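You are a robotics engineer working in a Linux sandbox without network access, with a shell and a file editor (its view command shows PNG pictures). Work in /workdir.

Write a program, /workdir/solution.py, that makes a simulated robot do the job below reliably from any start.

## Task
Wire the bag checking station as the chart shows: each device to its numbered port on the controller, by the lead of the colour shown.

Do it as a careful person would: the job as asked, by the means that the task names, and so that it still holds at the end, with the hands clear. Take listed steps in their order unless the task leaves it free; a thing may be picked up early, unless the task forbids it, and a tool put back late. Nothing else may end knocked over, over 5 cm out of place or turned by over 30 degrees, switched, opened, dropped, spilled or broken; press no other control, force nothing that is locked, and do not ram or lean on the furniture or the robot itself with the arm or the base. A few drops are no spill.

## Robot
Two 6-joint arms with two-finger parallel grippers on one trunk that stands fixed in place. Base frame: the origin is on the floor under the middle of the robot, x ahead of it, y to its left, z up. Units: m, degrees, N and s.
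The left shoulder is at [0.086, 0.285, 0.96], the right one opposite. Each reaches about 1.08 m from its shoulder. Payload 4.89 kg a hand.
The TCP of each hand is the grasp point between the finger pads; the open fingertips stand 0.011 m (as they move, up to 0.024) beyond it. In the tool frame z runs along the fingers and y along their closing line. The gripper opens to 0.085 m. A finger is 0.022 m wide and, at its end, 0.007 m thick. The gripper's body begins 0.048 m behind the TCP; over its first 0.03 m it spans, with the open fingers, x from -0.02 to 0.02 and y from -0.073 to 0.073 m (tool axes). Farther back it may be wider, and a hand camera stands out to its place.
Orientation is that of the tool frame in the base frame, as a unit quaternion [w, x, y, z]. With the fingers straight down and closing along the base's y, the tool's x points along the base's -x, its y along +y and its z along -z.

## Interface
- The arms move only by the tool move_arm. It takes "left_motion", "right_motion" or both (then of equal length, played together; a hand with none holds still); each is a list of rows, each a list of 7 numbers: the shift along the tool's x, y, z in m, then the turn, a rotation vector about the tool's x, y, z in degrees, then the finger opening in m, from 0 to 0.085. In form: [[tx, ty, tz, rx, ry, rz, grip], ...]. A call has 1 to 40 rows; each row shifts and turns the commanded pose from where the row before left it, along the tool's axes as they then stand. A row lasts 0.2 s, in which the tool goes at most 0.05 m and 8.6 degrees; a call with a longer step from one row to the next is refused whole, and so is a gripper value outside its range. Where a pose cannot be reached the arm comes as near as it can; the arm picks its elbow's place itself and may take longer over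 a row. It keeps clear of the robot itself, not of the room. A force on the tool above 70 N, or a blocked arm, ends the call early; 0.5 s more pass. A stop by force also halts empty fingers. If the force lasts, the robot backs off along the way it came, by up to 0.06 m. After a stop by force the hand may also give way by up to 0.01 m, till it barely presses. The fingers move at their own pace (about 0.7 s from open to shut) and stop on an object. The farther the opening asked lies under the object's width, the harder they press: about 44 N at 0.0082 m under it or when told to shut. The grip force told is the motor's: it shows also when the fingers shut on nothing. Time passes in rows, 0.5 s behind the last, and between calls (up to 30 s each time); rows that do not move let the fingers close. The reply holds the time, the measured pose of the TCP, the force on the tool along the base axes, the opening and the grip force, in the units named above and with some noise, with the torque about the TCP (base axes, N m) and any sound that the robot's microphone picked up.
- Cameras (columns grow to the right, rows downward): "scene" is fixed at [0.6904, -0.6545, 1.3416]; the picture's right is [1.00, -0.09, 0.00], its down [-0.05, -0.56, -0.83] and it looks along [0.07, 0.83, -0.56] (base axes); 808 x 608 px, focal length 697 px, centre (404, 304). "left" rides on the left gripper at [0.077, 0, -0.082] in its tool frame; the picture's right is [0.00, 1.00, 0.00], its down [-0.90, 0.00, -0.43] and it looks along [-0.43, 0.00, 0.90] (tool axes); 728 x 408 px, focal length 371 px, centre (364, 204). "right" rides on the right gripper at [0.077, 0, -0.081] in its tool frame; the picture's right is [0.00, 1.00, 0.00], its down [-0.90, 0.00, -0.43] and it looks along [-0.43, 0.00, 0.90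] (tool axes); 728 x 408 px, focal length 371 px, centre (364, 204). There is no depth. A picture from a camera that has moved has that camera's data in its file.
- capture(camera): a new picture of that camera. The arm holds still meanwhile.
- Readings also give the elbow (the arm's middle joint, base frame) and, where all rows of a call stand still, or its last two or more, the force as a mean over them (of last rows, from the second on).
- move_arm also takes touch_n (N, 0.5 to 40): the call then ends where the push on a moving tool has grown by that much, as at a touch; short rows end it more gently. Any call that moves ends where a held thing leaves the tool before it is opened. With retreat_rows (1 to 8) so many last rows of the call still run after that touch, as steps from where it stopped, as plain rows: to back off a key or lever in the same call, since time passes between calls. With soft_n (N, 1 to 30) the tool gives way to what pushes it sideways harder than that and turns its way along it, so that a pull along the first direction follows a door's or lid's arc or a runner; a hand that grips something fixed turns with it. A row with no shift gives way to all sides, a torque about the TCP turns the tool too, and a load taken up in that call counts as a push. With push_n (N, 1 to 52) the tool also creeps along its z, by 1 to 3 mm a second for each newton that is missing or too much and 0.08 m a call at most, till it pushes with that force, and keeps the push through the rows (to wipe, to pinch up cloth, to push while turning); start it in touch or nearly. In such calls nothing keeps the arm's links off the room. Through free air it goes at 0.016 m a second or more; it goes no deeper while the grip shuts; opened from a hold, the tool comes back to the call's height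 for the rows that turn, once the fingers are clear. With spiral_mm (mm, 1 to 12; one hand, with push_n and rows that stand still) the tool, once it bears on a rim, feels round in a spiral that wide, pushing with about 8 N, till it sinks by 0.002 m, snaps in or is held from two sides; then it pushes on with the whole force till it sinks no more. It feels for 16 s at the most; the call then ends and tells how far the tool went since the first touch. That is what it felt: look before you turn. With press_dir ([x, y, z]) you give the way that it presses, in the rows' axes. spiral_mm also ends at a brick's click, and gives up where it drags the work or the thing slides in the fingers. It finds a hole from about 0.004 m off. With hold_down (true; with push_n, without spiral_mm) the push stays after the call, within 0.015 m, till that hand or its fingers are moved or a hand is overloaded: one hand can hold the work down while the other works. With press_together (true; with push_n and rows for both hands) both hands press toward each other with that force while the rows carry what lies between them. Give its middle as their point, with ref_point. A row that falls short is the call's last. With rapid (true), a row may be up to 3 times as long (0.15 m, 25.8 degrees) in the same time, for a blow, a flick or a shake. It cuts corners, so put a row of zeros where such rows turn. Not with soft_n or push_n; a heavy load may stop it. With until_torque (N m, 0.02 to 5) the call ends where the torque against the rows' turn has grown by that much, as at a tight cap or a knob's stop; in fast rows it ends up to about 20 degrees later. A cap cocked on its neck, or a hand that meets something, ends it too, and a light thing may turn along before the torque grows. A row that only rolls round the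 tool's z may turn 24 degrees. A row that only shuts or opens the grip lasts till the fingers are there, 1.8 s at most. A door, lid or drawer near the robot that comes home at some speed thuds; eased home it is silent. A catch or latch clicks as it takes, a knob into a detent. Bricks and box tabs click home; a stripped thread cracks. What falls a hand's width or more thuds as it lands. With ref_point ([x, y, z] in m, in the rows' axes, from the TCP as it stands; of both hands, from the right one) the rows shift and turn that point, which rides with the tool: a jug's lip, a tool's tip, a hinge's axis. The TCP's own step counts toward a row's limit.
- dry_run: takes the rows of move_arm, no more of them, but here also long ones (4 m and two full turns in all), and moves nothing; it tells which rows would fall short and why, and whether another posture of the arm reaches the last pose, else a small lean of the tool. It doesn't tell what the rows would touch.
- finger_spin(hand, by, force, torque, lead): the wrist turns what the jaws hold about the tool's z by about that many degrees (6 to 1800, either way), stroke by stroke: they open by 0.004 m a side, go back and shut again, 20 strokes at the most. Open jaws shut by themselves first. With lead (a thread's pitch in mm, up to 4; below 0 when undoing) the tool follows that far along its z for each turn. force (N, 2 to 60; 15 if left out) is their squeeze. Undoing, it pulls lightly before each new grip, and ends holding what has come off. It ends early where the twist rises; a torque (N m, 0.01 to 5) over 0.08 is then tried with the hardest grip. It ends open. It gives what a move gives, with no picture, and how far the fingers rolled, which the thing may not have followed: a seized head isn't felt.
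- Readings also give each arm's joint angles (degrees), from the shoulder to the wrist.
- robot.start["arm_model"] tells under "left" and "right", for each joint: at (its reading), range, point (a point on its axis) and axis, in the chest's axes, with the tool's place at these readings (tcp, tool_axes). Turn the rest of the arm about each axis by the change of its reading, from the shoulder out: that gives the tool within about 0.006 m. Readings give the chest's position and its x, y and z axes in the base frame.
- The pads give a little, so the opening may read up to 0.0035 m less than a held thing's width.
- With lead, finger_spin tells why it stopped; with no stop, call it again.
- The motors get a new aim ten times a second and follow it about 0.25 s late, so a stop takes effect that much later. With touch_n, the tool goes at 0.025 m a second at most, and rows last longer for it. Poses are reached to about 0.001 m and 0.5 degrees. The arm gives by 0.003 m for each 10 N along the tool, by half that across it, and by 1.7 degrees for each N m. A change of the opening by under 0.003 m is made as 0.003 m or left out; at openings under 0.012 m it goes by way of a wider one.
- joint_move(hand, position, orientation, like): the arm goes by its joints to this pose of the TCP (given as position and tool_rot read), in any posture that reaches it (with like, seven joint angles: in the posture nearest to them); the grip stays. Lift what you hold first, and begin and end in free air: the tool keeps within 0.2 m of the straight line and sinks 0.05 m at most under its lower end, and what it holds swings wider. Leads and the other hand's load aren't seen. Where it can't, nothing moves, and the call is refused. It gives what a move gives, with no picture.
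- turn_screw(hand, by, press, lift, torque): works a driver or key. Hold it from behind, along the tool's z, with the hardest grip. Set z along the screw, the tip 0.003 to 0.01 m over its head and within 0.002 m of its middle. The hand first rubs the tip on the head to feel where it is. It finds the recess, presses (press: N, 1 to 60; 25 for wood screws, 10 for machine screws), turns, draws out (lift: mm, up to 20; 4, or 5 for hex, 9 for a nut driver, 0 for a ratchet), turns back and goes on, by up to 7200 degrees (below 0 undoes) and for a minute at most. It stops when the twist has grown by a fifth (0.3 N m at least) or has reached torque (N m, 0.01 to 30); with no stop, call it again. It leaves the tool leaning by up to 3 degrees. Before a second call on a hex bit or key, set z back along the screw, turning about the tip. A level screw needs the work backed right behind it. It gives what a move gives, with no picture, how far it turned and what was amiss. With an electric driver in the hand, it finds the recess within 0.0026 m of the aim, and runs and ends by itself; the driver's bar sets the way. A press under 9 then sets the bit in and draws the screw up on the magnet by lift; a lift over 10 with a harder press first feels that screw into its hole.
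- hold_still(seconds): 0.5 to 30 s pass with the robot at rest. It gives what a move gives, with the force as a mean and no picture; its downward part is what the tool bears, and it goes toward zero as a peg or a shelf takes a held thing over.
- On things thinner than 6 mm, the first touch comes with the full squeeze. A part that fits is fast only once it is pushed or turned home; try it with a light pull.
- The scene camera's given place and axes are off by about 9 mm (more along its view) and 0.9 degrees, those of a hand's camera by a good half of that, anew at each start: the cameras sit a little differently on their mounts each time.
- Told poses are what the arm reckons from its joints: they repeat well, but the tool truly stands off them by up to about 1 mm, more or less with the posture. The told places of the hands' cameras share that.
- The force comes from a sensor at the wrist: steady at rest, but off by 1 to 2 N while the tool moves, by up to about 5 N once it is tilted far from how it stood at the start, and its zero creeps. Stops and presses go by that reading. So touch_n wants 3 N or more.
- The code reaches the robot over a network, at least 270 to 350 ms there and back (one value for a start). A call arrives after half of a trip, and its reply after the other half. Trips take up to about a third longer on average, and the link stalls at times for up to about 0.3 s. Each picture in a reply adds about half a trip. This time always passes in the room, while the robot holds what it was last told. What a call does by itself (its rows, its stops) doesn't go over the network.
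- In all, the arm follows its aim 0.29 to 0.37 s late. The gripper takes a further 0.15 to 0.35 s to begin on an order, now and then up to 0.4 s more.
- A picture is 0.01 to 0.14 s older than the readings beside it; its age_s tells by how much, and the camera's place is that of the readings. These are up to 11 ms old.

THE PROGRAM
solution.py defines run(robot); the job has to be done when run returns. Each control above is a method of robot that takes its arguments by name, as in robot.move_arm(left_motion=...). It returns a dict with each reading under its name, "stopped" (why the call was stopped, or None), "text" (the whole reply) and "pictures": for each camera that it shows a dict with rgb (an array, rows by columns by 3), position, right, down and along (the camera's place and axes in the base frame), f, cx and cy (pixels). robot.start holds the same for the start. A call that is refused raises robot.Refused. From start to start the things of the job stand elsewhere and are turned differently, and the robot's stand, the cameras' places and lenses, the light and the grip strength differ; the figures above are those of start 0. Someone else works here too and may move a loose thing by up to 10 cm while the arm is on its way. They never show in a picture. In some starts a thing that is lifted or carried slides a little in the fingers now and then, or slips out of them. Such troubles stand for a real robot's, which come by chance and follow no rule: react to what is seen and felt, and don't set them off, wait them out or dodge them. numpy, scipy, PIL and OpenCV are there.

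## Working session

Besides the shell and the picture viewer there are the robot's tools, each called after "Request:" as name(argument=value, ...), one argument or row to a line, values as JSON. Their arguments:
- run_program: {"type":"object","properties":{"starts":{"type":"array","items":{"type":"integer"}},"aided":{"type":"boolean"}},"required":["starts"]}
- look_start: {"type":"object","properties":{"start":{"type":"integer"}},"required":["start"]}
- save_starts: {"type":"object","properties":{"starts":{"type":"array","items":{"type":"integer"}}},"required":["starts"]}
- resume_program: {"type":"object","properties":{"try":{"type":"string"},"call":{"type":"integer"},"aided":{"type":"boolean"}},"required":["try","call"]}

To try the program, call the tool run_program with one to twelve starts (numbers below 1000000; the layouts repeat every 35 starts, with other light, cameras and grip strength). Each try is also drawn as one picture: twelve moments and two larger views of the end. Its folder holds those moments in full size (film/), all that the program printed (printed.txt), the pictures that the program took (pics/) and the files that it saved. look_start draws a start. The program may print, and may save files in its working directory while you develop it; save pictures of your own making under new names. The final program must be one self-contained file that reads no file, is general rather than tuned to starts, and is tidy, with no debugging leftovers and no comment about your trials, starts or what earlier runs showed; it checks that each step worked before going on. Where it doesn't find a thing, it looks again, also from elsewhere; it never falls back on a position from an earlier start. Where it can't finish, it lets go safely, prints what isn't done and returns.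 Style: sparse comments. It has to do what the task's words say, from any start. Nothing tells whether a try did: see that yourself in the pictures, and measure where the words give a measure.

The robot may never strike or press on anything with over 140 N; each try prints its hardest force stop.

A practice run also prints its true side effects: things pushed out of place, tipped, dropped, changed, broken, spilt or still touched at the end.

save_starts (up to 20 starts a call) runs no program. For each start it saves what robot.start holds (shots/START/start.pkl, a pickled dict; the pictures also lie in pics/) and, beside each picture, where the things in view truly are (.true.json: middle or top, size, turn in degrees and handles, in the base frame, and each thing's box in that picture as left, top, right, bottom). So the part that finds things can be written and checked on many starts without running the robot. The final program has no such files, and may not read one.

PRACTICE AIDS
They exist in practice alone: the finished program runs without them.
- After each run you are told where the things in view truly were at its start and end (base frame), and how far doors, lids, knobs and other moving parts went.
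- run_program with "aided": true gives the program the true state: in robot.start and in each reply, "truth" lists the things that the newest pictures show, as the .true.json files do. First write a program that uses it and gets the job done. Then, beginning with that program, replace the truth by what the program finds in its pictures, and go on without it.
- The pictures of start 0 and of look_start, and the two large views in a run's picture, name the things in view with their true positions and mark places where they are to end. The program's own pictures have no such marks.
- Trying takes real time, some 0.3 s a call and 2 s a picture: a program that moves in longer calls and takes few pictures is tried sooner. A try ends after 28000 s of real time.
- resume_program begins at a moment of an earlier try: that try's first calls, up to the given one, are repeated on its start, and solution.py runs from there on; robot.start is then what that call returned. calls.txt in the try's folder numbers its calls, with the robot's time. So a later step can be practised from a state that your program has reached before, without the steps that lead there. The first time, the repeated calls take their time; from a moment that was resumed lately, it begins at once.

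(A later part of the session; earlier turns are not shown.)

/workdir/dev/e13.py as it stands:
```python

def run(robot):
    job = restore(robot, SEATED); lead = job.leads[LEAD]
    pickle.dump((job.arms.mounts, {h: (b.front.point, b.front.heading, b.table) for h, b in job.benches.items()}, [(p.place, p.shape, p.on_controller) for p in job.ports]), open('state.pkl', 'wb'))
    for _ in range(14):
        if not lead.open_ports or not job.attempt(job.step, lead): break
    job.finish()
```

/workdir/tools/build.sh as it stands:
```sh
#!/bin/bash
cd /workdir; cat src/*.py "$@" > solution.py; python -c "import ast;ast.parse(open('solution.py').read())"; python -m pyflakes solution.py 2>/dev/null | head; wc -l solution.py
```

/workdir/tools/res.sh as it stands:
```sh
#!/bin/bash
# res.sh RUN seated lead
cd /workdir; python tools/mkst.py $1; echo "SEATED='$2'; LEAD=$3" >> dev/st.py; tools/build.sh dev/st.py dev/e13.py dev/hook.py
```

```bash
cd /workdir && d=$(ls -d runs/056*); grep -v "sight_port\|plan_grasp\|come_down" $d/trace.txt | cut -c1-130; tools/res.sh 054_start296 0123457 3
```

```text
  0 STEP green
  6   find_plugs  -> g(0.7504,0.1270,0.7467 h15 p1 r9 f0.71) 
  6 CONNECT green left g(0.7504,0.1270,0.7467 h15 p1 r9 f0.71) P(0.1343,0.7766)
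  9   look_again  -> g(0.7542,0.1259,0.7465 h15 p2 r6 f0.86) 
 11   feel  -> True [0.7452 0.1235 0.7655] F[0.3, 0.0, 0.5]
 13   grip left 0.0000 -> None (0.014, 22.5)
 14   grip left 0.0260 -> None (0.026, 0.0)
 15 HAND_OVER green g(0.7542,0.1259,0.7465 h15 p2 r6 f0.86) P(0.1343,0.7766)
 15   !! hand_over there is no room to turn the plug over
 15 STEP green
 22   find_plugs  -> g(0.7510,0.1267,0.7468 h14 p1 r2 f0.71) 
 22   best  -> D(s0.020 G(0.709,0.117 h8 t0 w0.016 c0) swing0 draw0.03 -> g(0.7218,0.1199,0.7468 h14 p0 r0 f0.00)) 
 24   cord_offset  -> [0.0001, -0.0005, -0.0] 
 26   feel  -> True [0.7091 0.1167 0.7642] F[1.1, 0.3, 1.7]
 27   grip right 0.0000 -> None (0.0032, 22.5)
 29   grip right 0.0152 -> None (0.0156, 0.1)
 30 STEP green
 36   find_plugs  -> g(0.7309,0.1198,0.7468 h12 p-0 r0 f0.86) 
 36 CONNECT green left g(0.7309,0.1198,0.7468 h12 p-0 r0 f0.86) P(0.1343,0.7766)
 39   look_again  -> g(0.7359,0.1190,0.7465 h13 p1 r-3 f0.85) 
 41   feel  -> True [0.7266 0.1172 0.7656] F[1.3, 0.0, 1.3]
 43   grip left 0.0000 -> None (0.014, 23.1)
 44   grip left 0.0260 -> None (0.026, 0.0)
 45 HAND_OVER green g(0.7359,0.1190,0.7465 h13 p1 r-3 f0.85) P(0.1343,0.7766)
 48   look_again  -> g(0.7333,0.1198,0.7464 h14 p1 r-1 f0.90) 
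 50   feel  -> False [0.7594 0.1263 0.7681] F[0.7, 0.0, 0.8]
 51   grip right 0.0000 -> None (0.008, 22.7)
 54   feel  -> False [0.7445 0.0823 0.822 ] F[0.0, 0.4, 0.1]
 55   grip left 0.0000 -> None (0.0159, 22.8)
 56   grip right 0.0200 -> None (0.02, 0.0)
 60   fit_held  -> g(0.8447,0.1332,0.7748 h-0 p-0 r-0 f0.97) 
 62   feel  -> False [0.8502 0.1359 0.7956] F[-1.4, 0.6, -1.6]
 63   play 36 [0.8527 0.1357 0.7955] [-6.3, 0.8, 0.1] None 
 64   play 36 [0.8577 0.1357 0.7957] [-15.6, 2.7, 1.2] None 
 65   play 36 [0.8617 0.136  0.7956] [-9.7, 0.8, -0.6] snap 
 66   grip left 0.0279 -> None (0.0281, 0.1)
 69 END t 1104.2 cpu 5.9
1983 solution.py
```

Request:
resume_program(
  try="054_start296",
  call=275,
)

```text
start 296: the program ran to its end; ended at 699 s after 25 calls; force stops 0; side effects: none; picture: runs/057_start296/film.png
truly, at the start (base frame, m): blue lead middle [0.65, 0.364, 0.743]; blue plug middle [0.69, 0.233, 0.747], turned -153.0 degrees; blue plug middle [0.732, 0.255, 0.747], turned -153.0 degrees; yellow lead middle [0.748, -0.199, 0.743]; yellow plug middle [0.688, -0.045, 0.747], turned 13.0 degrees; yellow plug middle [0.735, -0.034, 0.747], turned 13.0 degrees; red lead middle [0.771, 0.286, 0.743]; red plug middle [0.782, 0.122, 0.747], turned -168.0 degrees; red plug middle [0.829, 0.132, 0.747], turned -168.0 degrees; green lead middle [0.845, -0.169, 0.743]; green plug middle [0.789, -0.05, 0.747], turned 26.0 degrees; green plug middle [0.833, -0.03, 0.747], turned 26.0 degrees
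truly, at the end (base frame, m): blue lead middle [0.742, 0.259, 0.757]; blue plug middle [0.872, 0.185, 0.778], turned -90.0 degrees; blue plug middle [0.872, 0.315, 0.778], turned -90.0 degrees; yellow lead middle [0.74, -0.049, 0.755]; yellow plug middle [0.871, 0.135, 0.778], turned -90.0 degrees; yellow plug middle [0.87, -0.235, 0.778], turned -90.0 degrees; red lead middle [0.76, 0.27, 0.762]; red plug middle [0.871, 0.455, 0.777], turned -89.0 degrees; red plug middle [0.871, 0.085, 0.778], turned -90.0 degrees; green lead middle [0.765, -0.045, 0.763]; green plug middle [0.872, -0.094, 0.778], turned -93.0 degrees; green plug middle [0.87, 0.035, 0.778], turned -90.0 degrees
Not done: the blue lead is not home in the controller's port 1
Not done: the blue lead is not home in its device
Not done: the yellow lead is not home in the controller's port 2
Not done: the yellow lead is not home in its device
Not done: the red lead is not home in the controller's port 3
Not done: the red lead is not home in its device
Not done: the green lead is not home in the controller's port 4
Not done: the green lead is not home in its device
```

```bash
cd /workdir && d=$(ls -d runs/057*); grep -v "sight_port\|plan_grasp\|come_down" $d/trace.txt | cut -c1-130
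```

```text
  0 STEP green
  6   find_plugs  -> g(0.6661,0.0184,0.7477 h-158 p1 r15 f0.90) 
  6 CONNECT green left g(0.6661,0.0184,0.7477 h-158 p1 r15 f0.90) P(-0.0947,0.7788)
  9   look_again  -> g(0.6644,0.0170,0.7459 h-158 p-1 r21 f0.99) 
 11   feel  -> True [0.6728 0.0231 0.765 ] F[-0.9, 0.8, 0.9]
 13   grip left 0.0000 -> None (0.016, 24.5)
 15   fit_held  -> g(0.8417,-0.0956,0.7765 h0 p0 r0 f0.88) 
 17   feel  -> False [ 0.8518 -0.0948  0.7975] F[0.2, -0.7, -1.5]
 18   play 36 [ 0.854  -0.0946  0.7975] [-5.8, 0.0, -1.8] None 
 19   play 36 [ 0.8582 -0.0952  0.7976] [-19.1, 4.3, 1.8] None 
 20   play 36 [ 0.8591 -0.0951  0.7976] [-22.6, 3.2, 0.4] None 
 21   play spiral [ 0.8618 -0.0927  0.7964] [-0.1, -0.8, -0.1] snap d): it sank and bears again, or is held from two sides; the co
 22   grip left 0.0280 -> None (0.0279, 0.1)
 25 END t 699.0 cpu 2.5
```

```bash
cd /workdir && tools/res.sh 052_start294 012347 3
```

```text
1983 solution.py
```

Request:
resume_program(
  try="052_start294",
  call=236,
)

```text
start 294: the program ran to its end; ended at 1071 s after 243 calls; force stops 0; side effects: none; picture: runs/058_start294/film.png
truly, at the start (base frame, m): blue lead middle [0.74, 0.445, 0.743]; blue plug middle [0.661, 0.334, 0.747], turned 155.0 degrees; blue plug middle [0.704, 0.313, 0.747], turned 155.0 degrees; yellow lead middle [0.772, -0.046, 0.743]; yellow plug middle [0.68, 0.094, 0.747], turned 28.0 degrees; yellow plug middle [0.712, 0.102, 0.747], turned 25.0 degrees; red lead middle [0.83, 0.463, 0.743]; red plug middle [0.763, 0.312, 0.747], turned 164.0 degrees; red plug middle [0.81, 0.299, 0.747], turned 164.0 degrees; green lead middle [0.826, -0.031, 0.744]; green plug middle [0.818, 0.105, 0.747], turned -2.0 degrees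; green plug middle [0.861, 0.102, 0.747], turned -7.0 degrees
truly, at the end (base frame, m): blue lead middle [0.781, 0.383, 0.76]; blue plug middle [0.872, 0.285, 0.778], turned -91.0 degrees; blue plug middle [0.872, 0.414, 0.778], turned -88.0 degrees; yellow lead middle [0.745, 0.0, 0.767]; yellow plug middle [0.828, 0.158, 0.747], turned 166.0 degrees; yellow plug middle [0.869, -0.134, 0.778], turned -92.0 degrees; red lead middle [0.783, 0.391, 0.764]; red plug middle [0.871, 0.185, 0.779], turned 90.0 degrees; red plug middle [0.871, 0.555, 0.778], turned -90.0 degrees; green lead middle [0.761, 0.057, 0.767]; green plug middle [0.872, 0.005, 0.778], turned -90.0 degrees; green plug middle [0.872, 0.135, 0.778], turned 90.0 degrees; cracked wheel middle [0.771, -0.54, 0.824], turned -90.0 degrees
green lead: there is no room to turn the plug over
green lead: a move was stopped: stopped in row 18 (right hand): the force on the tool changed by as much as was asked; the commanded pose now lies on the row's line, as far along as the tool got
green lead: the fingers did not get the plug by its sides
green lead: the fingers did not get the plug by its sides
green lead: the fingers did not get the plug by its sides
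Not done: the blue lead is not home in the controller's port 1
Not done: the blue lead is not home in its device
Not done: the yellow lead is not home in the controller's port 2
Not done: the yellow lead is not home in its device
Not done: the red lead is not home in the controller's port 3
Not done: the red lead is not home in its device
Not done: the green lead is not home in the controller's port 4
Not done: the green lead is not home in its device
```

```bash
cd /workdir && d=$(ls -d runs/058*); grep -v "sight_port\|plan_grasp\|come_down  \|feel\|look_again\|None $\|cord_off" $d/trace.txt | cut -c1-130
```

```text
  0 STEP green
  6   find_plugs  -> g(0.7700,0.0725,0.7500 h62 p1 r10 f0.91) g(0.7183,0.0674,0.7469 h70 p2 r-16 f0.89) 
  6   best  -> L(G(0.774,0.080 h62 t0 w0.025 c32) swing12 draw0 -> g(0.8000,0.0725,0.7500 h74 p0 r0 f0.00)) 
 11   grip right 0.0000 -> None (0.014, 22.9)
 13   grip right 0.0260 -> None (0.026, 0.0)
 14 STEP green
 20   find_plugs  -> g(0.7216,0.0783,0.7468 h79 p3 r-7 f0.95) g(0.8036,0.0732,0.7469 h60 p3 r8 f0.78) 
 20 CONNECT green right g(0.8036,0.0732,0.7469 h60 p3 r8 f0.78) P(0.0055,0.7769)
 26   grip right 0.0000 -> None (0.0204, 22.8)
 27   grip right 0.0324 -> None (0.0328, 0.0)
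 28 HAND_OVER green g(0.8048,0.0766,0.7471 h57 p2 r24 f0.79) P(0.0055,0.7769)
 31   !! hand_over there is no room to turn the plug over
 32 STEP green
 39   find_plugs  -> g(0.7215,0.0785,0.7468 h78 p4 r-8 f0.95) g(0.8046,0.0753,0.7469 h54 p0 r9 f0.72) 
 39   best  -> D(s0.060 G(0.769,0.004 h123 t0 w0.016 c0) swing-90 draw0.12 -> g(0.6972,0.1287,0.7469 h-32 p0 r0 f0.00)) 
 44   grip right 0.0000 -> None (0.0032, 23.1)
 45   play 5.5 [0.6611 0.1474 0.7858] [2.6, -0.7, -0.1] None and): the force on the tool changed by as much as was asked; the
 45   !! drag a move was stopped: stopped in row 18 (right hand): the force on the tool changed by as much as was asked; the comma
 48   grip right 0.0152 -> None (0.0144, 0.0)
 49   play None [0.664  0.147  0.9101] [1.0, 0.5, 0.4] pop 
 49 STEP green
 55   find_plugs  -> g(0.6727,0.1130,0.7468 h-25 p-4 r-15 f0.96) g(0.6770,0.1755,0.7468 h17 p4 r5 f0.45) 
 55   best  -> D(s0.020 G(0.634,0.164 h16 t0 w0.016 c0) swing-90 draw0.05 -> g(0.6639,0.2238,0.7468 h-74 p0 r0 f0.00)) 
 60   grip right 0.0000 -> None (0.0032, 23.1)
 62   grip right 0.0152 -> None (0.0152, 0.6)
 63 STEP green
 69   find_plugs  -> g(0.7291,0.1164,0.7506 h-76 p-1 r-9 f0.93) g(0.6868,0.2529,0.7468 h-9 p-1 r6 f0.84) 
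 69 CONNECT green left g(0.7291,0.1164,0.7506 h-76 p-1 r-9 f0.93) P(0.0055,0.7769)
 75   grip left 0.0000 -> None (0.0208, 23.3)
 76   grip left 0.0328 -> None (0.0324, 0.0)
 77 HAND_OVER green g(0.7309,0.1168,0.7502 h-76 p-3 r-24 f0.93) P(0.0055,0.7769)
 82   grip left 0.0000 -> None (0.014, 23.1)
 86   grip right 0.0000 -> None (0.0204, 22.8)
 87   grip left 0.0260 -> None (0.0256, 0.2)
 89   !! connect the fingers did not get the plug by its sides
 92   grip right 0.0324 -> None (0.0324, 0.1)
 93 STEP green
 99   find_plugs  -> g(0.6562,0.1850,0.7468 h7 p2 r1 f0.97) g(0.7383,0.0773,0.7468 h-33 p5 r-18 f0.85) 
 99 CONNECT green right g(0.7383,0.0773,0.7468 h-33 p5 r-18 f0.85) P(0.0055,0.7769)
105   grip right 0.0000 -> None (0.0212, 23.1)
106   grip right 0.0332 -> None (0.0328, 0.2)
107 HAND_OVER green g(0.7403,0.0754,0.7469 h-32 p2 r-34 f0.97) P(0.0055,0.7769)
113   grip left 0.0000 -> None (0.014, 23.0)
118   grip right 0.0000 -> None (0.0208, 22.7)
119   grip left 0.0260 -> None (0.0256, 0.1)
121   !! connect the fingers did not get the plug by its sides
124   grip right 0.0324 -> None (0.0328, 0.0)
125 STEP green
131   find_plugs  -> g(0.6550,0.1809,0.7468 h8 p1 r4 f0.97) g(0.7366,0.0741,0.7506 h-30 p4 r-16 f0.86) 
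131   best  -> D(s0.020 G(0.699,0.098 h-40 t0 w0.016 c0) swing30 draw0.03 -> g(0.7066,0.0756,0.7506 h0 p0 r0 f0.00)) 
136   grip right 0.0000 -> None (0.0032, 22.7)
138   grip right 0.0152 -> None (0.0152, 0.1)
139 STEP green
145   find_plugs  -> g(0.6431,0.1414,0.7467 h7 p1 r4 f0.97) g(0.6918,0.0627,0.7510 h-21 p3 r-25 f0.91) 
145 CONNECT green right g(0.6918,0.0627,0.7510 h-21 p3 r-25 f0.91) P(0.0055,0.7769)
150   grip right 0.0000 -> None (0.0212, 23.5)
151   grip right 0.0332 -> None (0.0328, 0.2)
152 HAND_OVER green g(0.6918,0.0627,0.7506 h-21 p-1 r-34 f0.95) P(0.0055,0.7769)
158   grip left 0.0000 -> None (0.014, 22.7)
162   grip right 0.0000 -> None (0.0208, 23.1)
163   grip left 0.0260 -> None (0.0256, 0.0)
165   !! connect the fingers did not get the plug by its sides
168   grip right 0.0328 -> None (0.0332, 0.0)
169 STEP green
175   find_plugs  -> g(0.6414,0.1374,0.7468 h-5 p1 r4 f0.97) g(0.7404,0.0698,0.7503 h-19 p1 r-20 f0.84) 
175   best  -> D(s0.020 G(0.700,0.087 h-30 t0 w0.016 c0) swing30 draw0.03 -> g(0.7107,0.0658,0.7503 h11 p0 r0 f0.00)) 
180   grip right 0.0000 -> None (0.0036, 22.6)
182   grip right 0.0156 -> None (0.0156, 0.2)
183 STEP green
189   find_plugs  -> g(0.6397,0.1227,0.7468 h9 p0 r4 f0.97) g(0.6958,0.0408,0.7521 h-22 p4 r-18 f0.71) 
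189 CONNECT green right g(0.6958,0.0408,0.7521 h-22 p4 r-18 f0.71) P(0.0055,0.7769)
194   grip right 0.0000 -> None (0.0212, 23.1)
195   grip right 0.0332 -> None (0.0332, 0.0)
196 HAND_OVER green g(0.6948,0.0410,0.7518 h-22 p-2 r-29 f0.85) P(0.0055,0.7769)
202   grip left 0.0000 -> None (0.008, 22.5)
207   grip right 0.0000 -> None (0.0159, 22.5)
208   grip left 0.0200 -> None (0.02, 0.1)
212   fit_held  -> g(0.8407,0.0051,0.7742 h0 p-0 r-0 f0.98) 
217   play 36 [0.8623 0.0053 0.7976] [-11.5, -0.1, -0.1] snap 
218   grip right 0.0279 -> None (0.0281, 0.1)
219 STEP green
225   find_plugs  -> g(0.6426,0.1262,0.7468 h14 p2 r-8 f0.94) 
225 CONNECT green left g(0.6426,0.1262,0.7468 h14 p2 r-8 f0.94) P(0.1343,0.7766)
232   grip left 0.0000 -> None (0.0159, 22.6)
234   fit_held  -> g(0.8422,0.1338,0.7756 h0 p0 r-0 f0.98) 
239   play 36 [0.864  0.1359 0.7977] [-10.8, 0.6, 0.5] snap 
240   grip left 0.0279 -> None (0.0281, 0.1)
243 END t 1070.5 cpu 20.3
```

```bash
cd /workdir && ls src dev tools && wc -l src/*.py && cat src/60_job.py
```

```text
dev:
base.py
e1.py
e10.py
e11.py
e12.py
e13.py
e2.py
e20.py
e3.py
e4.py
e5.py
e6.py
e7.py
e8.py
e9.py
hook.py
off.py
st.py

src:
00_head.py
10_view.py
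15_colour.py
20_station.py
25_chart.py
30_plug.py
35_table.py
40_plan.py
50_arms.py
60_job.py

tools:
at.py
ba0.py
br.sh
build.sh
ed.py
lg.py
lg2.py
load.py
m2.py
mkst.py
mont.py
mp.py
res.sh
show.py
st.py
t_askew.py
t_cal.py
t_cross.py
t_det.py
t_dim.py
t_fail.py
t_fp.py
t_haul.py
t_held.py
t_ins.py
t_order.py
t_over.py
t_plan.py
t_port.py
t_prof.py
t_room.py
t_sight.py
t_snare.py
t_steps.py
t_strip.py
t_top.py
t_wall.py
tr.sh
   53 src/00_head.py
  103 src/10_view.py
   34 src/15_colour.py
  219 src/20_station.py
   75 src/25_chart.py
  140 src/30_plug.py
  164 src/35_table.py
  472 src/40_plan.py
   89 src/50_arms.py
  540 src/60_job.py
 1889 total

# ---------------------------------------------------------------- the job

@dataclass(eq=False)
class Lead:
    colour: str
    number: int
    ports: list
    hand: str
    tried: list = field(default_factory=list)

    @property
    def shape(self):
        return self.ports[0].shape

    @property
    def open_ports(self):
        return [port for port in self.ports if not port.seated]

    @property
    def span(self):
        return np.linalg.norm(self.ports[0].place - self.ports[1].place)

    def tries(self, kind, place, within=0.01):
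        return sum(done == kind and np.linalg.norm((place - there)[:2]) < within for done, there in self.tried)


class Job:
    def __init__(self, robot):
        self.arms = Arms(robot)
        self.linkages = {hand: Linkage(robot.start, hand) for hand in HANDS}
        self.benches, self.seen, self.ports, self.leads = {}, {}, [], []
        self.views = {hand: [] for hand in HANDS}

    # -------- getting to know the station

    def look_with_both(self, poses):
        self.arms.go({hand: [pose] for hand, pose in zip(HANDS, poses)}, within=0.02)
        views = [self.arms.look(hand) for hand in HANDS]
        for view in views:
            self.views[view.hand].append(view)
        return views

    def find_front(self):
        points = []
        for ahead, tilt in ((0.73, 30), (0.68, 35), (0.78, 40)):
            pairs = [self.look_with_both([(np.array([ahead, y + shift, 0.96]), tool_axes(0, tilt)) for y in (0.3, -0.04)])
                     for shift in (0.07, -0.03)]
            points += [stereo_points(*pair) for pair in zip(*pairs)]
            with suppress(Trouble):
                return upright_plane(np.vstack(points))
        raise Trouble("the fronts of the boxes were not found")

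    def survey_from(self, front, stands):
        for along, gap, height, heading, tilt in stands:
            places = [front.at(front.along(np.array([front.point[0], y, 0])) + along, front.point[2] + height) - gap * front.inward
                      for y in (0.3, -0.04)]
            self.look_with_both([(place, tool_axes(front.heading + heading, tilt)) for place in places])

    def survey(self):
        front = self.find_front()
        self.survey_from(front, [(0, 0.09, 0.13, 0, 0), (0.02, 0.095, 0.08, -30, 25), (0.07, 0.095, 0.055, 0, 30),
                                 (-0.05, 0.095, 0.055, 0, 30), (-0.02, 0.095, 0.08, 30, 25)])
        for more in ([(-0.12, 0.1, 0.07, 0, 30), (0.12, 0.1, 0.07, 0, 30)], [(-0.1, 0.13, 0.1, 25, 30), (0.1, 0.13, 0.1, -25, 30)], []):
            with suppress(Trouble):
                fronts = {hand: calibrate(self.views[hand], front) for hand in HANDS}
                self.ports = merged([find_ports(self.views[hand], fronts[hand]) for hand in HANDS], front)
            if sorted(port.on_controller for port in self.ports) == [False] * 4 + [True] * 4:
                break
            self.survey_from(front, more)
        else:
            raise Trouble("the eight ports were not all found")
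        table = np.median([port.place[2] for port in self.ports]) - 0.038
        self.benches = {hand: Bench(fronts[hand], table, self.ports, self.linkages[hand]) for hand in HANDS}
        self.arms.go({hand: [self.rest(hand)] for hand in HANDS}, within=0.02)
        self.read_wiring()
        for hand in HANDS:
            self.touch_table(hand)

    def rest(self, hand):
        return np.array([0.55, 0.4, 1.02] if hand == "left" else [0.5, -0.43, 1.04]), tool_axes(0, 0)

    def read_wiring(self):
        bench = self.benches["left"]
        sockets = [port for port in self.ports if port.on_controller]
        devices = [port for port in self.ports if not port.on_controller]
        labels = [[shape for hand in HANDS for shape in device_label(self.views[hand], self.benches[hand].front, port)]
                  for port in devices]
        middle = bench.front.along(np.mean([port.place for port in sockets], 0))
        for along, gap, height, tilt in ((0, 0.01, 0.32, 40), (0.06, 0.0, 0.36, 35), (-0.05, -0.03, 0.33, 33), (0.02, 0.11, 0.28, 52)):
            self.travel("left", (bench.at(middle + along, gap, height), tool_axes(bench.front.heading, tilt)))
            with suppress(Trouble):
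                chart = read_chart(self.arms.look("left"))
                match = np.array([[likeness(words, label) * (socket.shape == device.shape) for device, label in zip(devices, labels)]
                                  for (_, words), socket in zip(chart, sockets)])
                rows, columns = linear_sum_assignment(-match)
                if np.sort(match[rows, columns])[1] > 0.6 and match[rows, columns].min() > 0:
                    for row, column in zip(rows, columns):
                        hand = "left" if bench.front.along(devices[column].place) < middle else "right"
                        self.leads.append(Lead(chart[row][0], row + 1, [sockets[row], devices[column]], hand))
                    return
        raise Trouble("the chart could not be read")

    def touch_table(self, hand):
        bench, views = self.benches[hand], self.overview(hand)
        self.seen[hand] = views
        around = box_corners(np.arange(-0.03, 0.031, 0.004), np.arange(-0.03, 0.031, 0.004), (0.0, 0.01))
        middle = bench.front.along(self.arms.pose(hand)[0])
        spots = [bench.at(middle + along, gap, 0.0) for gap in (0.15, 0.12, 0.18, 0.09, 0.21)
                 for along in sorted(np.arange(-0.2, 0.21, 0.02), key=abs)]
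        clutter = Clutter(views, spots[0], margin=0.004)
        self.arms.openings[hand] = 0.016
        probes = (Grasp(spot + 0.015 * UP, 0, 0, 0.016) for spot in sorted(spots, key=lambda spot: clutter.taken(spot + around).sum()))
        for probe in islice((probe for probe in probes if probe.fits(bench, 0.005)), 6):
            with suppress(Trouble):
                self.travel(hand, probe.pose())
                touched = self.arms.feel(hand, -0.03 * UP)
                height = self.arms.pose(hand)[0][2] - fingertip(self.arms.width(hand))
                self.rise(hand)
                if touched and height < bench.table + 0.007:
                    bench.table = height
                    return
        raise Trouble("the table was not felt")

    # -------- moving about

    def rise(self, hand):
        """Straight back out along the fingers, then up clear of the station, and nearer where the arm is too short."""
        bench, (place, axes) = self.benches[hand], self.arms.pose(hand)
        if place[2] < bench.table + 0.15:
            back = place - (0.05 if place[2] > bench.table else 0.12) * axes[:, 2], axes
            tops = [(bench.above(back)[0] - out * bench.front.inward, axes) for out in (0.0, 0.03, 0.06, 0.1)]
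            top = next((top for top in tops if bench.arm.solve(top, bench.arm.home) is not None), tops[0])
            self.arms.go({hand: [back, top]}, within=0.02)

    def travel(self, hand, goal, within=0.006):
        """Takes the empty hand to a pose from above, the other hand out of its way."""
        other = other_than(hand)
        if self.arms.miss(other, self.rest(other)) > 0.03:
            self.rise(other)
            self.arms.go({other: [self.rest(other)]}, within=0.02)
        self.rise(hand)
        bench = self.benches[hand]
        self.guarded(hand, [bench.above(goal), goal] if goal[0][2] < bench.table + 0.15 else [goal], within=within)

    def guarded(self, hand, way, **options):
        if not self.benches[hand].allows(self.arms.path(hand, way, 0.015)[1:], self.arms.openings[hand]):
            raise Trouble("the arm has no room for its way")
        self.arms.go({hand: way}, **options)

    def overview(self, hand, shift=0.0, out=0.0):
        bench = self.benches[hand]
        first, last = (bench.front.along(self.ports[k].place) for k in (0, -1))
        middle = first + (last - first) * (0.22 if hand == "left" else 0.78)
        inward = 1 if hand == "left" else -1
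        self.rise(hand)
        self.arms.openings[hand], views = 0.085, []
        for along, gap, height, tilt in ((0.1, 0.15, 0.19, 9), (0.0, 0.16, 0.33, -8), (0.11, 0.15, 0.2, -20)):
            poses = [(bench.at(middle + (along + shift - back) * inward, gap + out + back / 2, height), tool_axes(bench.front.heading, tilt))
                     for back in (0.0, 0.02, 0.04, 0.07, 0.1)]
            self.travel(hand, next((pose for pose in poses if bench.allows([pose], 0.085, 0.005)), poses[-1]), within=0.03)
            views.append(self.arms.look(hand))
        return [views[1], views[0], views[2]]

    # -------- one plug

    def loose_plugs(self, hand, views, lead):
        bench = self.benches[hand]
        seated = [bench.seat(port, lead.colour) for port in lead.ports if port.seated]
        return find_plugs(views, lead.colour, lead.shape, bench.table, bench.front, seated)

    def close_look(self, hand, plug, grasp):
        self.arms.openings[hand] = 0.04
        self.travel(hand, grasp.pose(0.045))
        view = self.arms.look(hand)
        return view, look_again(view, plug, self.benches[hand].front)

    def come_down(self, hand, grasp, beyond):
        """Lowers the open fingers along themselves, at most this far beyond the grasp; tells whether they touched."""
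        self.arms.openings[hand] = grasp.opening
        self.guarded(hand, [grasp.pose(0.022)], within=0.0018)
        place, axes = self.arms.pose(hand)
        touched = self.arms.feel(hand, ((grasp.pose()[0] - place) @ axes[:, 2] + beyond) * axes[:, 2], step=0.003)
        if self.arms.pose(hand)[0][2] > grasp.pose()[0][2] + 0.005:
            raise Trouble("the fingers came down on something")
        return touched

    def pick(self, hand, views, plug):
        """Shuts the fingers on the plug; gives it as it was last seen."""
        bench = self.benches[hand]
        earlier = plug_parts(plug)[:2]
        plug.pose[2] += bench.table - self.benches[views[0].hand].table
        near, plug = self.close_look(hand, plug, plug_grasp(plug))
        grasp = plan_grasp(bench, [*views, near], plug, 0.002, earlier)
        if grasp is None:
            raise Trouble("there is no room to take the plug")
        if self.come_down(hand, grasp, 0.005):
            place, axes = self.arms.pose(hand)
            self.arms.go({hand: [(place + 0.001 * UP, axes)]})
        self.arms.grip(hand, 0.0)
        return plug

    def hand_over(self, lead, plug, port):
        """Gets a plug that lies on its side into a hand by its other two faces; gives that hand and the plug."""
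        handover = plan_handover(self.benches, map(other_than, self.hands_for(lead, port)), lead, plug)
        giver, taker = handover.giver, other_than(handover.giver)
        _, plug = self.close_look(giver, plug, replace(handover.lift.pinches[0], point=plug.place))
        handover = plan_handover(self.benches, [giver], lead, plug)
        self.come_down(giver, handover.lift.pinches[0], 0.0)
        self.arms.grip(giver, 0.0)
        if not 0.005 < self.arms.width(giver) < 0.016:
            raise Trouble("the fingers did not get the plug's tip")
        self.guarded(giver, handover.offer(self.arms.pose(giver)), within=0.002, touch_n=9)
        *approach, hold = handover.reach()
        self.arms.openings[taker] = plug_grasp(plug).opening
        self.guarded(taker, approach, within=0.002)
        if self.arms.feel(taker, hold[0] - self.arms.pose(taker)[0], step=0.003):
            raise Trouble("the fingers came down on something")
        self.arms.grip(taker, 0.0)
        if self.arms.width(taker) < 0.012:
            raise Trouble("the other hand did not get the plug")
        self.release(giver)
        self.arms.go({giver: [self.rest(giver)]}, within=0.02)
        return taker, handover.raised

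    def rolled(self, hand, plug):
        """Whether the fingers have a square plug by the wrong faces or by its edges."""
        return plug.shape == "square" and 0.013 < self.arms.width(hand) < 0.022 and abs(self.arms.width(hand) - plug.model.width) > 0.0013

    def holds(self, hand, plug):
        return -0.003 < self.arms.width(hand) - plug.model.width < 0.0015

    def carry(self, hand, plug, held, port):
        bench, (place, axes) = self.benches[hand], self.arms.pose(hand)
        ahead = tool_axes(bench.front.heading, TILT)
        standoff = bench.seat(port, plug.colour).place - bench.front.inward * (plug.model.tip + 0.018) - ahead @ held
        way = [(place + 0.02 * UP, axes),
               (bench.at(bench.front.along(place), max(bench.front.gap(place), 0.1), 0.1), axes),
               (bench.at(bench.front.along(standoff), 0.09, 0.1), ahead), (standoff, ahead)]
        self.guarded(hand, way, within=0.003, touch_n=9)
        if not self.holds(hand, plug):
            raise Trouble("the plug slipped out of the fingers")

    def aim(self, hand, plug, held, port):
        """Sets the held plug level and square before its port; gives its middle and its tip in tool axes."""
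        front, view, (place, axes) = self.benches[hand].front, self.arms.look(hand), self.arms.pose(hand)
        seen = fit_held(view, plug, held)
        port.place = sight_port(view, front, port)
        level = turn("z", front.heading) @ turn("y", seen.pose[4]) @ turn("z", -front.heading)
        square = turn("z", wrap(front.heading - heading_of(-axes[:, 0]))) @ level @ axes
        tip = (seen.tip() - place) @ axes
        self.guarded(hand, [(port.place - 0.004 * front.inward - square @ tip, square)], within=0.002)
        return (seen.place - place) @ axes, tip

    def push(self, hand, strokes, free, rockings=2):
        """Pushes till the plug snaps, easing off any force across its way and rocking it if it binds.

        free is the force with no load."""
        inward = self.benches[hand].front.inward
        rocking = [turn(axis, degrees) for axis, degrees in product("yz", (-3, 6, -3))]
        for stroke, rock in [*((stroke, np.eye(3)) for stroke in strokes), *((0.001, rock) for rock in rocking * rockings)]:
            if "snap" in self.arms.heard:
                return True
            (place, axes), load = self.arms.pose(hand), self.arms.force(hand) - free
            give = np.clip((load - load @ inward * inward) / 6000, -0.001, 0.001)
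            goal = (place + stroke * inward * (-load @ inward < 28) + give, rock @ axes)
            if self.arms.play({hand: self.arms.rows(hand, [goal], 0.003)}, touch_n=36):
                break
        return "snap" in self.arms.heard

    def insert(self, hand, plug, held, port):
        front = self.benches[hand].front
        for _ in range(3):
            held, tip = self.aim(hand, plug, held, port)
            free = self.arms.force(hand)
            self.arms.heard.discard("snap")
            on_rim = self.arms.feel(hand, 0.008 * front.inward, force=10, step=0.001)
            place, axes = self.arms.pose(hand)
            rest = plug.model.tip + front.gap(place + axes @ tip)
            if not on_rim and self.push(hand, (rest / 2, rest / 2 + 0.003, 0.003), free, rockings=0):
                return
            self.arms.play({hand: [[0.0] * 7] * 3}, push_n=10, spiral_mm=4, press_dir=(front.inward @ axes).tolist())
            if self.push(hand, [0.003] * 4, free):
                return
            if front.gap(fit_held(self.arms.look(hand), plug, held).tip()) < -0.005:
                return self.press_home(hand, plug, port)
            place, axes = self.arms.pose(hand)
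            self.arms.go({hand: [(place + (front.gap(place + axes @ tip) - 0.018) * front.inward, axes)]}, step=0.005, within=0.012)
            if not self.holds(hand, plug):
                raise Trouble("the plug slipped out of the fingers")
        raise Trouble("the plug did not find its port")

    def behind(self, hand, plug, port):
        """A hold on the boot of a plug that stands in its port."""
        front = self.benches[hand].front
        point = front.at(front.along(port.place), port.place[2] - 0.004) - (plug.model.length + 0.021) * front.inward
        return Grasp(point, front.heading, TILT, plug.model.width + 0.01)

    def press_home(self, hand, plug, port):
        """Pushes a plug from behind its body, where it cannot slide in the fingers."""
        behind = self.behind(hand, plug, port)
        self.arms.grip(hand, behind.opening)
        self.arms.go({hand: [behind.pose()]}, within=0.002, step=0.01)
        self.arms.grip(hand, 0.0)
        if not 0.002 < self.arms.width(hand) < 0.009:
            raise Trouble("the plug did not stay in its port")
        self.arms.heard.discard("snap")
        self.push(hand, (0.005, *[0.003] * 5), self.arms.force(hand))

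    def let_go(self, hand):
        """Sets down whatever the hand holds and comes away."""
        if self.arms.openings[hand] == 0 and self.arms.width(hand) > 0.0008 and hand in self.benches:
            bench, (place, axes) = self.benches[hand], self.arms.pose(hand)
            if place[2] > bench.table + 0.035:
                out = bench.at(bench.front.along(place), np.clip(bench.front.gap(place), 0.11, 0.22), place[2] - bench.table)
                with suppress(Trouble):
                    self.arms.go({hand: [(out, axes)]}, touch_n=9)
                self.arms.feel(hand, (bench.table + 0.029 - place[2]) * UP, step=0.005)
        self.release(hand)

    def release(self, hand):
        if self.arms.openings[hand] == 0:
            self.arms.grip(hand, self.arms.width(hand) + 0.012)
        self.rise(hand)

    def drag(self, lead, drag):
        """Draws a plug into the open by its cord."""
        hand, pinch = lead.hand, drag.pinches[0]
        lead.tried.append(("drag", drag.site.place))
        self.arms.openings[hand] = 0.04
        self.travel(hand, pinch.pose(0.04))
        offset = cord_offset(self.arms.look(hand), lead.colour, pinch, self.benches[hand].table)
        self.come_down(hand, replace(pinch, point=pinch.point + offset), 0.005)
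        self.arms.grip(hand, 0.0)
        if not 0.0008 < self.arms.width(hand) < 0.0055:
            raise Trouble("the fingers did not get the cord")
        self.guarded(hand, drag.way(self.arms.pose(hand)), within=0.02, touch_n=5.5)
        self.release(hand)

    def lift(self, lead, lift):
        """Lays a plug in the open."""
        hand, hold = lead.hand, lift.pinches[0]
        lead.tried.append(("lift", lift.plug.place))
        _, plug = self.close_look(hand, lift.plug, hold)
        self.come_down(hand, replace(hold, point=hold.point + (plug.place - lift.plug.place) * [1, 1, 0]), 0.0)
        self.arms.grip(hand, 0.0)
        if not -0.005 < self.arms.width(hand) - plug.model.width < 0.006:
            raise Trouble("the fingers did not get the plug")
        self.guarded(hand, lift.way(self.arms.pose(hand)), within=0.02, touch_n=5.5)
        self.release(hand)

    def haul(self, lead, views, rim):
        """Brings a plug that hangs over the table's edge back onto it."""
        hand, bench, looks = lead.hand, self.benches[lead.hand], []
        for aside, out, height, tilt in ((-0.08, 0.15, 0.12, 20), (0.08, 0.15, 0.12, 20), (0.0, 0.17, 0.02, 35)):
            pose = bench.at(bench.front.along(rim) + aside, TABLE_DEPTH + out, height), tool_axes(bench.front.heading, tilt)
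            if looks:
                self.guarded(hand, [pose], within=0.02)
            else:
                self.travel(hand, pose, within=0.02)
            looks.append(self.arms.look(hand, like=views[0]))
        pinch = hanging_pinch(looks, lead.colour, rim)
        way = haul_way(bench, views, lead, pinch)
        self.arms.openings[hand] = pinch.opening
        self.guarded(hand, [pinch.pose(0.05)])
        self.arms.feel(hand, pinch.pose()[0] - self.arms.pose(hand)[0], force=5, step=0.005)
        self.arms.grip(hand, 0.0)
        if not 0.0008 < self.arms.width(hand) < 0.018:
            raise Trouble("the fingers did not get the hanging cord")
        self.guarded(hand, way, within=0.02, touch_n=9)
        self.release(hand)

    def port_for(self, lead, plug, plugs):
        """The open port that leaves the lead uncrossed, and how far it takes the plug from its twin."""
        ports = sorted(lead.open_ports, key=self.ports.index)
        twin = next((other for other in plugs if other is not plug), None)
        if twin is None:
            return ports[0], 0.0
        side = np.sign((twin.place - plug.place) @ (toward(plug.heading + 90) + toward(twin.heading + 90)))
        port = ports[-1] if side > 0 else ports[0]
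        return port, side * (port.place - twin.place) @ self.benches[lead.hand].front.rightward

    def search(self, lead):
        """The lead's loose plugs: one about to go over the table's edge first, else the one nearest to the boxes."""
        bench = self.benches[lead.hand]
        for shift, out in ((0.0, 0.0), (0.09, 0.04), (-0.05, 0.08)):
            views = self.overview(lead.hand, shift, out)
            plugs = self.loose_plugs(lead.hand, views, lead)
            if plugs or overhang(bench, views, lead.colour) is not None:
                return views, sorted(plugs, key=lambda plug: (not bench.at_edge(plug), bench.front.gap(plug.place)))
        raise DeadEnd("no loose plug was seen")

    def hands_for(self, lead, port):
        return [hand for hand in (lead.hand, other_than(lead.hand)) if self.benches[hand].serves(port)]

    def taker(self, lead, views, plug, port):
        """The hand that can take the plug as it lies and bring it to the port."""
        hands = [] if lead.tries("pick", plug.place) else self.hands_for(lead, port)
        return next((hand for hand in hands if plan_grasp(self.benches[hand], views, plug, 0.006)), None)

    def connect(self, lead, hand, views, plug, port):
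        lead.tried.append(("pick", plug.place))
        plug = self.pick(hand, views, plug)
        if self.rolled(hand, plug):
            lead.tried.append(("rolled", plug.place))
            self.release(hand)
            hand, plug = self.hand_over(lead, plug, port)
        if self.rolled(hand, plug) or not self.holds(hand, plug):
            raise Trouble("the fingers did not get the plug by its sides")
        place, axes = self.arms.pose(hand)
        held = (plug.place - place) @ axes * [1, 0, 1]
        self.carry(hand, plug, held, port)
        port.used = True
        self.insert(hand, plug, held, port)
        port.seated = plug.colour
        self.release(hand)

    def step(self, lead):
        """Looks at a lead and does the next thing for it; a plug near the boxes is drawn out before its twin is fixed."""
        bench, (views, plugs), ready = self.benches[lead.hand], self.search(lead), []
        if not plugs:
            return self.haul(lead, views, overhang(bench, views, lead.colour))
        for plug in plugs:
            port, parting = self.port_for(lead, plug, plugs)
            hand = self.taker(lead, views, plug, port)
            if hand:
                ready.append(((bench.at_edge(plug), parting), hand, plug, port))
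            elif not ready:
                takers = [self.benches[hand] for hand in self.hands_for(lead, port)]
                for reading in (plug, plug.turned_round()):
                    remedy = Remedies(bench, views, lead, reading).best(takers)
                    if remedy:
                        return (self.lift if isinstance(remedy, Lift) else self.drag)(lead, remedy)
        if not ready:
            raise DeadEnd("no way to take a plug was found")
        _, hand, plug, port = max(ready, key=lambda option: option[0])
        self.connect(lead, hand, views, plug, port)

    # -------- all of them

    def stands_out(self, hand, seat):
        """How far a plug stands out of its port; None where it is not there."""
        bench, self.arms.openings[hand] = self.benches[hand], 0.085
        for aside, gap, tilt in ((0.0, 0.06, 10), (0.04, 0.05, 0), (-0.04, 0.08, 20)):
            pose = bench.at(bench.front.along(seat.place) + aside, gap, 0.15), tool_axes(bench.front.heading, tilt)
            if aside == 0 or bench.allows([pose], 0.085, 0.005):
                self.travel(hand, pose, within=0.02)
                found = plug_in_port(self.arms.look(hand), seat)
                if found.fit > 0.6:
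                    return bench.front.gap(found.place) - bench.front.gap(seat.place)
        return None

    def review(self, lead, port):
        """Looks whether the plug is right home, and presses it there if it stands out."""
        hand, port.home = self.hands_for(lead, port)[0], False
        seat = self.benches[hand].seat(port, lead.colour)
        for presses_left in (2, 1, 0):
            out = self.stands_out(hand, seat)
            port.seated, port.home = ("", False) if out is None else (lead.colour, out < 0.0013)
            if port.home or not port.seated or not presses_left:
                return
            behind = self.behind(hand, seat, port)
            self.arms.openings[hand] = behind.opening
            self.travel(hand, behind.pose(0.04))
            self.press_home(hand, seat, port)
            self.release(hand)

    def order(self):
        """The leads in the order in which a wired cord is least in the way of those that follow."""
        holds, cramped, stuck = {}, {}, {}
        for lead in self.leads:
            bench, views = self.benches[lead.hand], self.seen[lead.hand]
            holds[lead] = {plug: plug_holds(bench, views, plug) for plug in self.loose_plugs(lead.hand, views, lead)}
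            cramped[lead] = not all(holds[lead].values())
            stuck[lead] = not all(ways or Remedies(bench, views, lead, plug).best([bench]) for plug, ways in holds[lead].items())

        @cache
        def hindrance(first, later):
            bench = self.benches[later.hand]
            wired = replace(bench, ports=[replace(port, seated=first.colour * (port in first.ports)) for port in self.ports])
            ends = [bench.front.along(port.place) for port in first.ports]
            cord = cKDTree([bench.at(np.interp(gap, (0.07, 0.22), (end, np.mean(ends))), gap, 0.0)
                            for end, gap in product(ends, np.arange(0, 0.225, 0.005))])
            cost = (first.hand == later.hand) * (0.7 * cramped[later] + 2 * stuck[first] + 0.3 * (first.span < later.span))
            for plug, ways in holds[later].items():
                cost += np.clip(2 - cord.query(plug.place)[0] / 0.02, 0, 1) * (1.0 if bench.front.gap(plug.place) < 0.13 else 0.2)
                cost += 3 * (bool(ways) and not any(hold.fits(wired, 0.003) for hold in ways))
            return cost

        return min(permutations(self.leads), key=lambda order: sum(hindrance(*pair) for pair in combinations(order, 2)))

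    def wire(self):
        order = self.order()
        for _ in range(5):
            for lead, loose in product(order, (2, 1)):
                for _ in range(9):
                    if len(lead.open_ports) != loose or "pop" in self.arms.heard or not self.attempt(self.step, lead):
                        break
            self.arms.heard.clear()
            for port, lead in product(self.ports, order):
                if port.used and port in lead.ports:
                    self.attempt(self.review, lead, port)
            if all(port.home for port in self.ports):
                return

    def attempt(self, action, lead, *more):
        """Tells whether it makes sense to go on with this lead."""
        try:
            action(lead, *more)
        except FAILURES as trouble:
            print(f"{lead.colour} lead: {trouble}")
            for hand in sorted(HANDS, key=self.arms.openings.get, reverse=True):
                with suppress(Trouble):
                    self.let_go(hand)
            if isinstance(trouble, DeadEnd):
                lead.tried.clear()
                return False
        return True

    def finish(self):
        for hand in self.benches:
            with suppress(Trouble):
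                self.let_go(hand)
                self.arms.go({hand: [self.rest(hand)]}, within=0.03)
        if not self.leads:
            print("Not done: no lead is wired")
        for lead in self.leads:
            for port, name in zip(lead.ports, (f"the controller's port {lead.number}", "its device")):
                if not port.home:
                    print(f"Not done: the {lead.colour} lead is not home in {name}")


def run(robot):
    job = Job(robot)
    try:
        job.survey()
        job.wire()
    except FAILURES as trouble:
        print(f"Stopped: {trouble}")
    job.finish()
```

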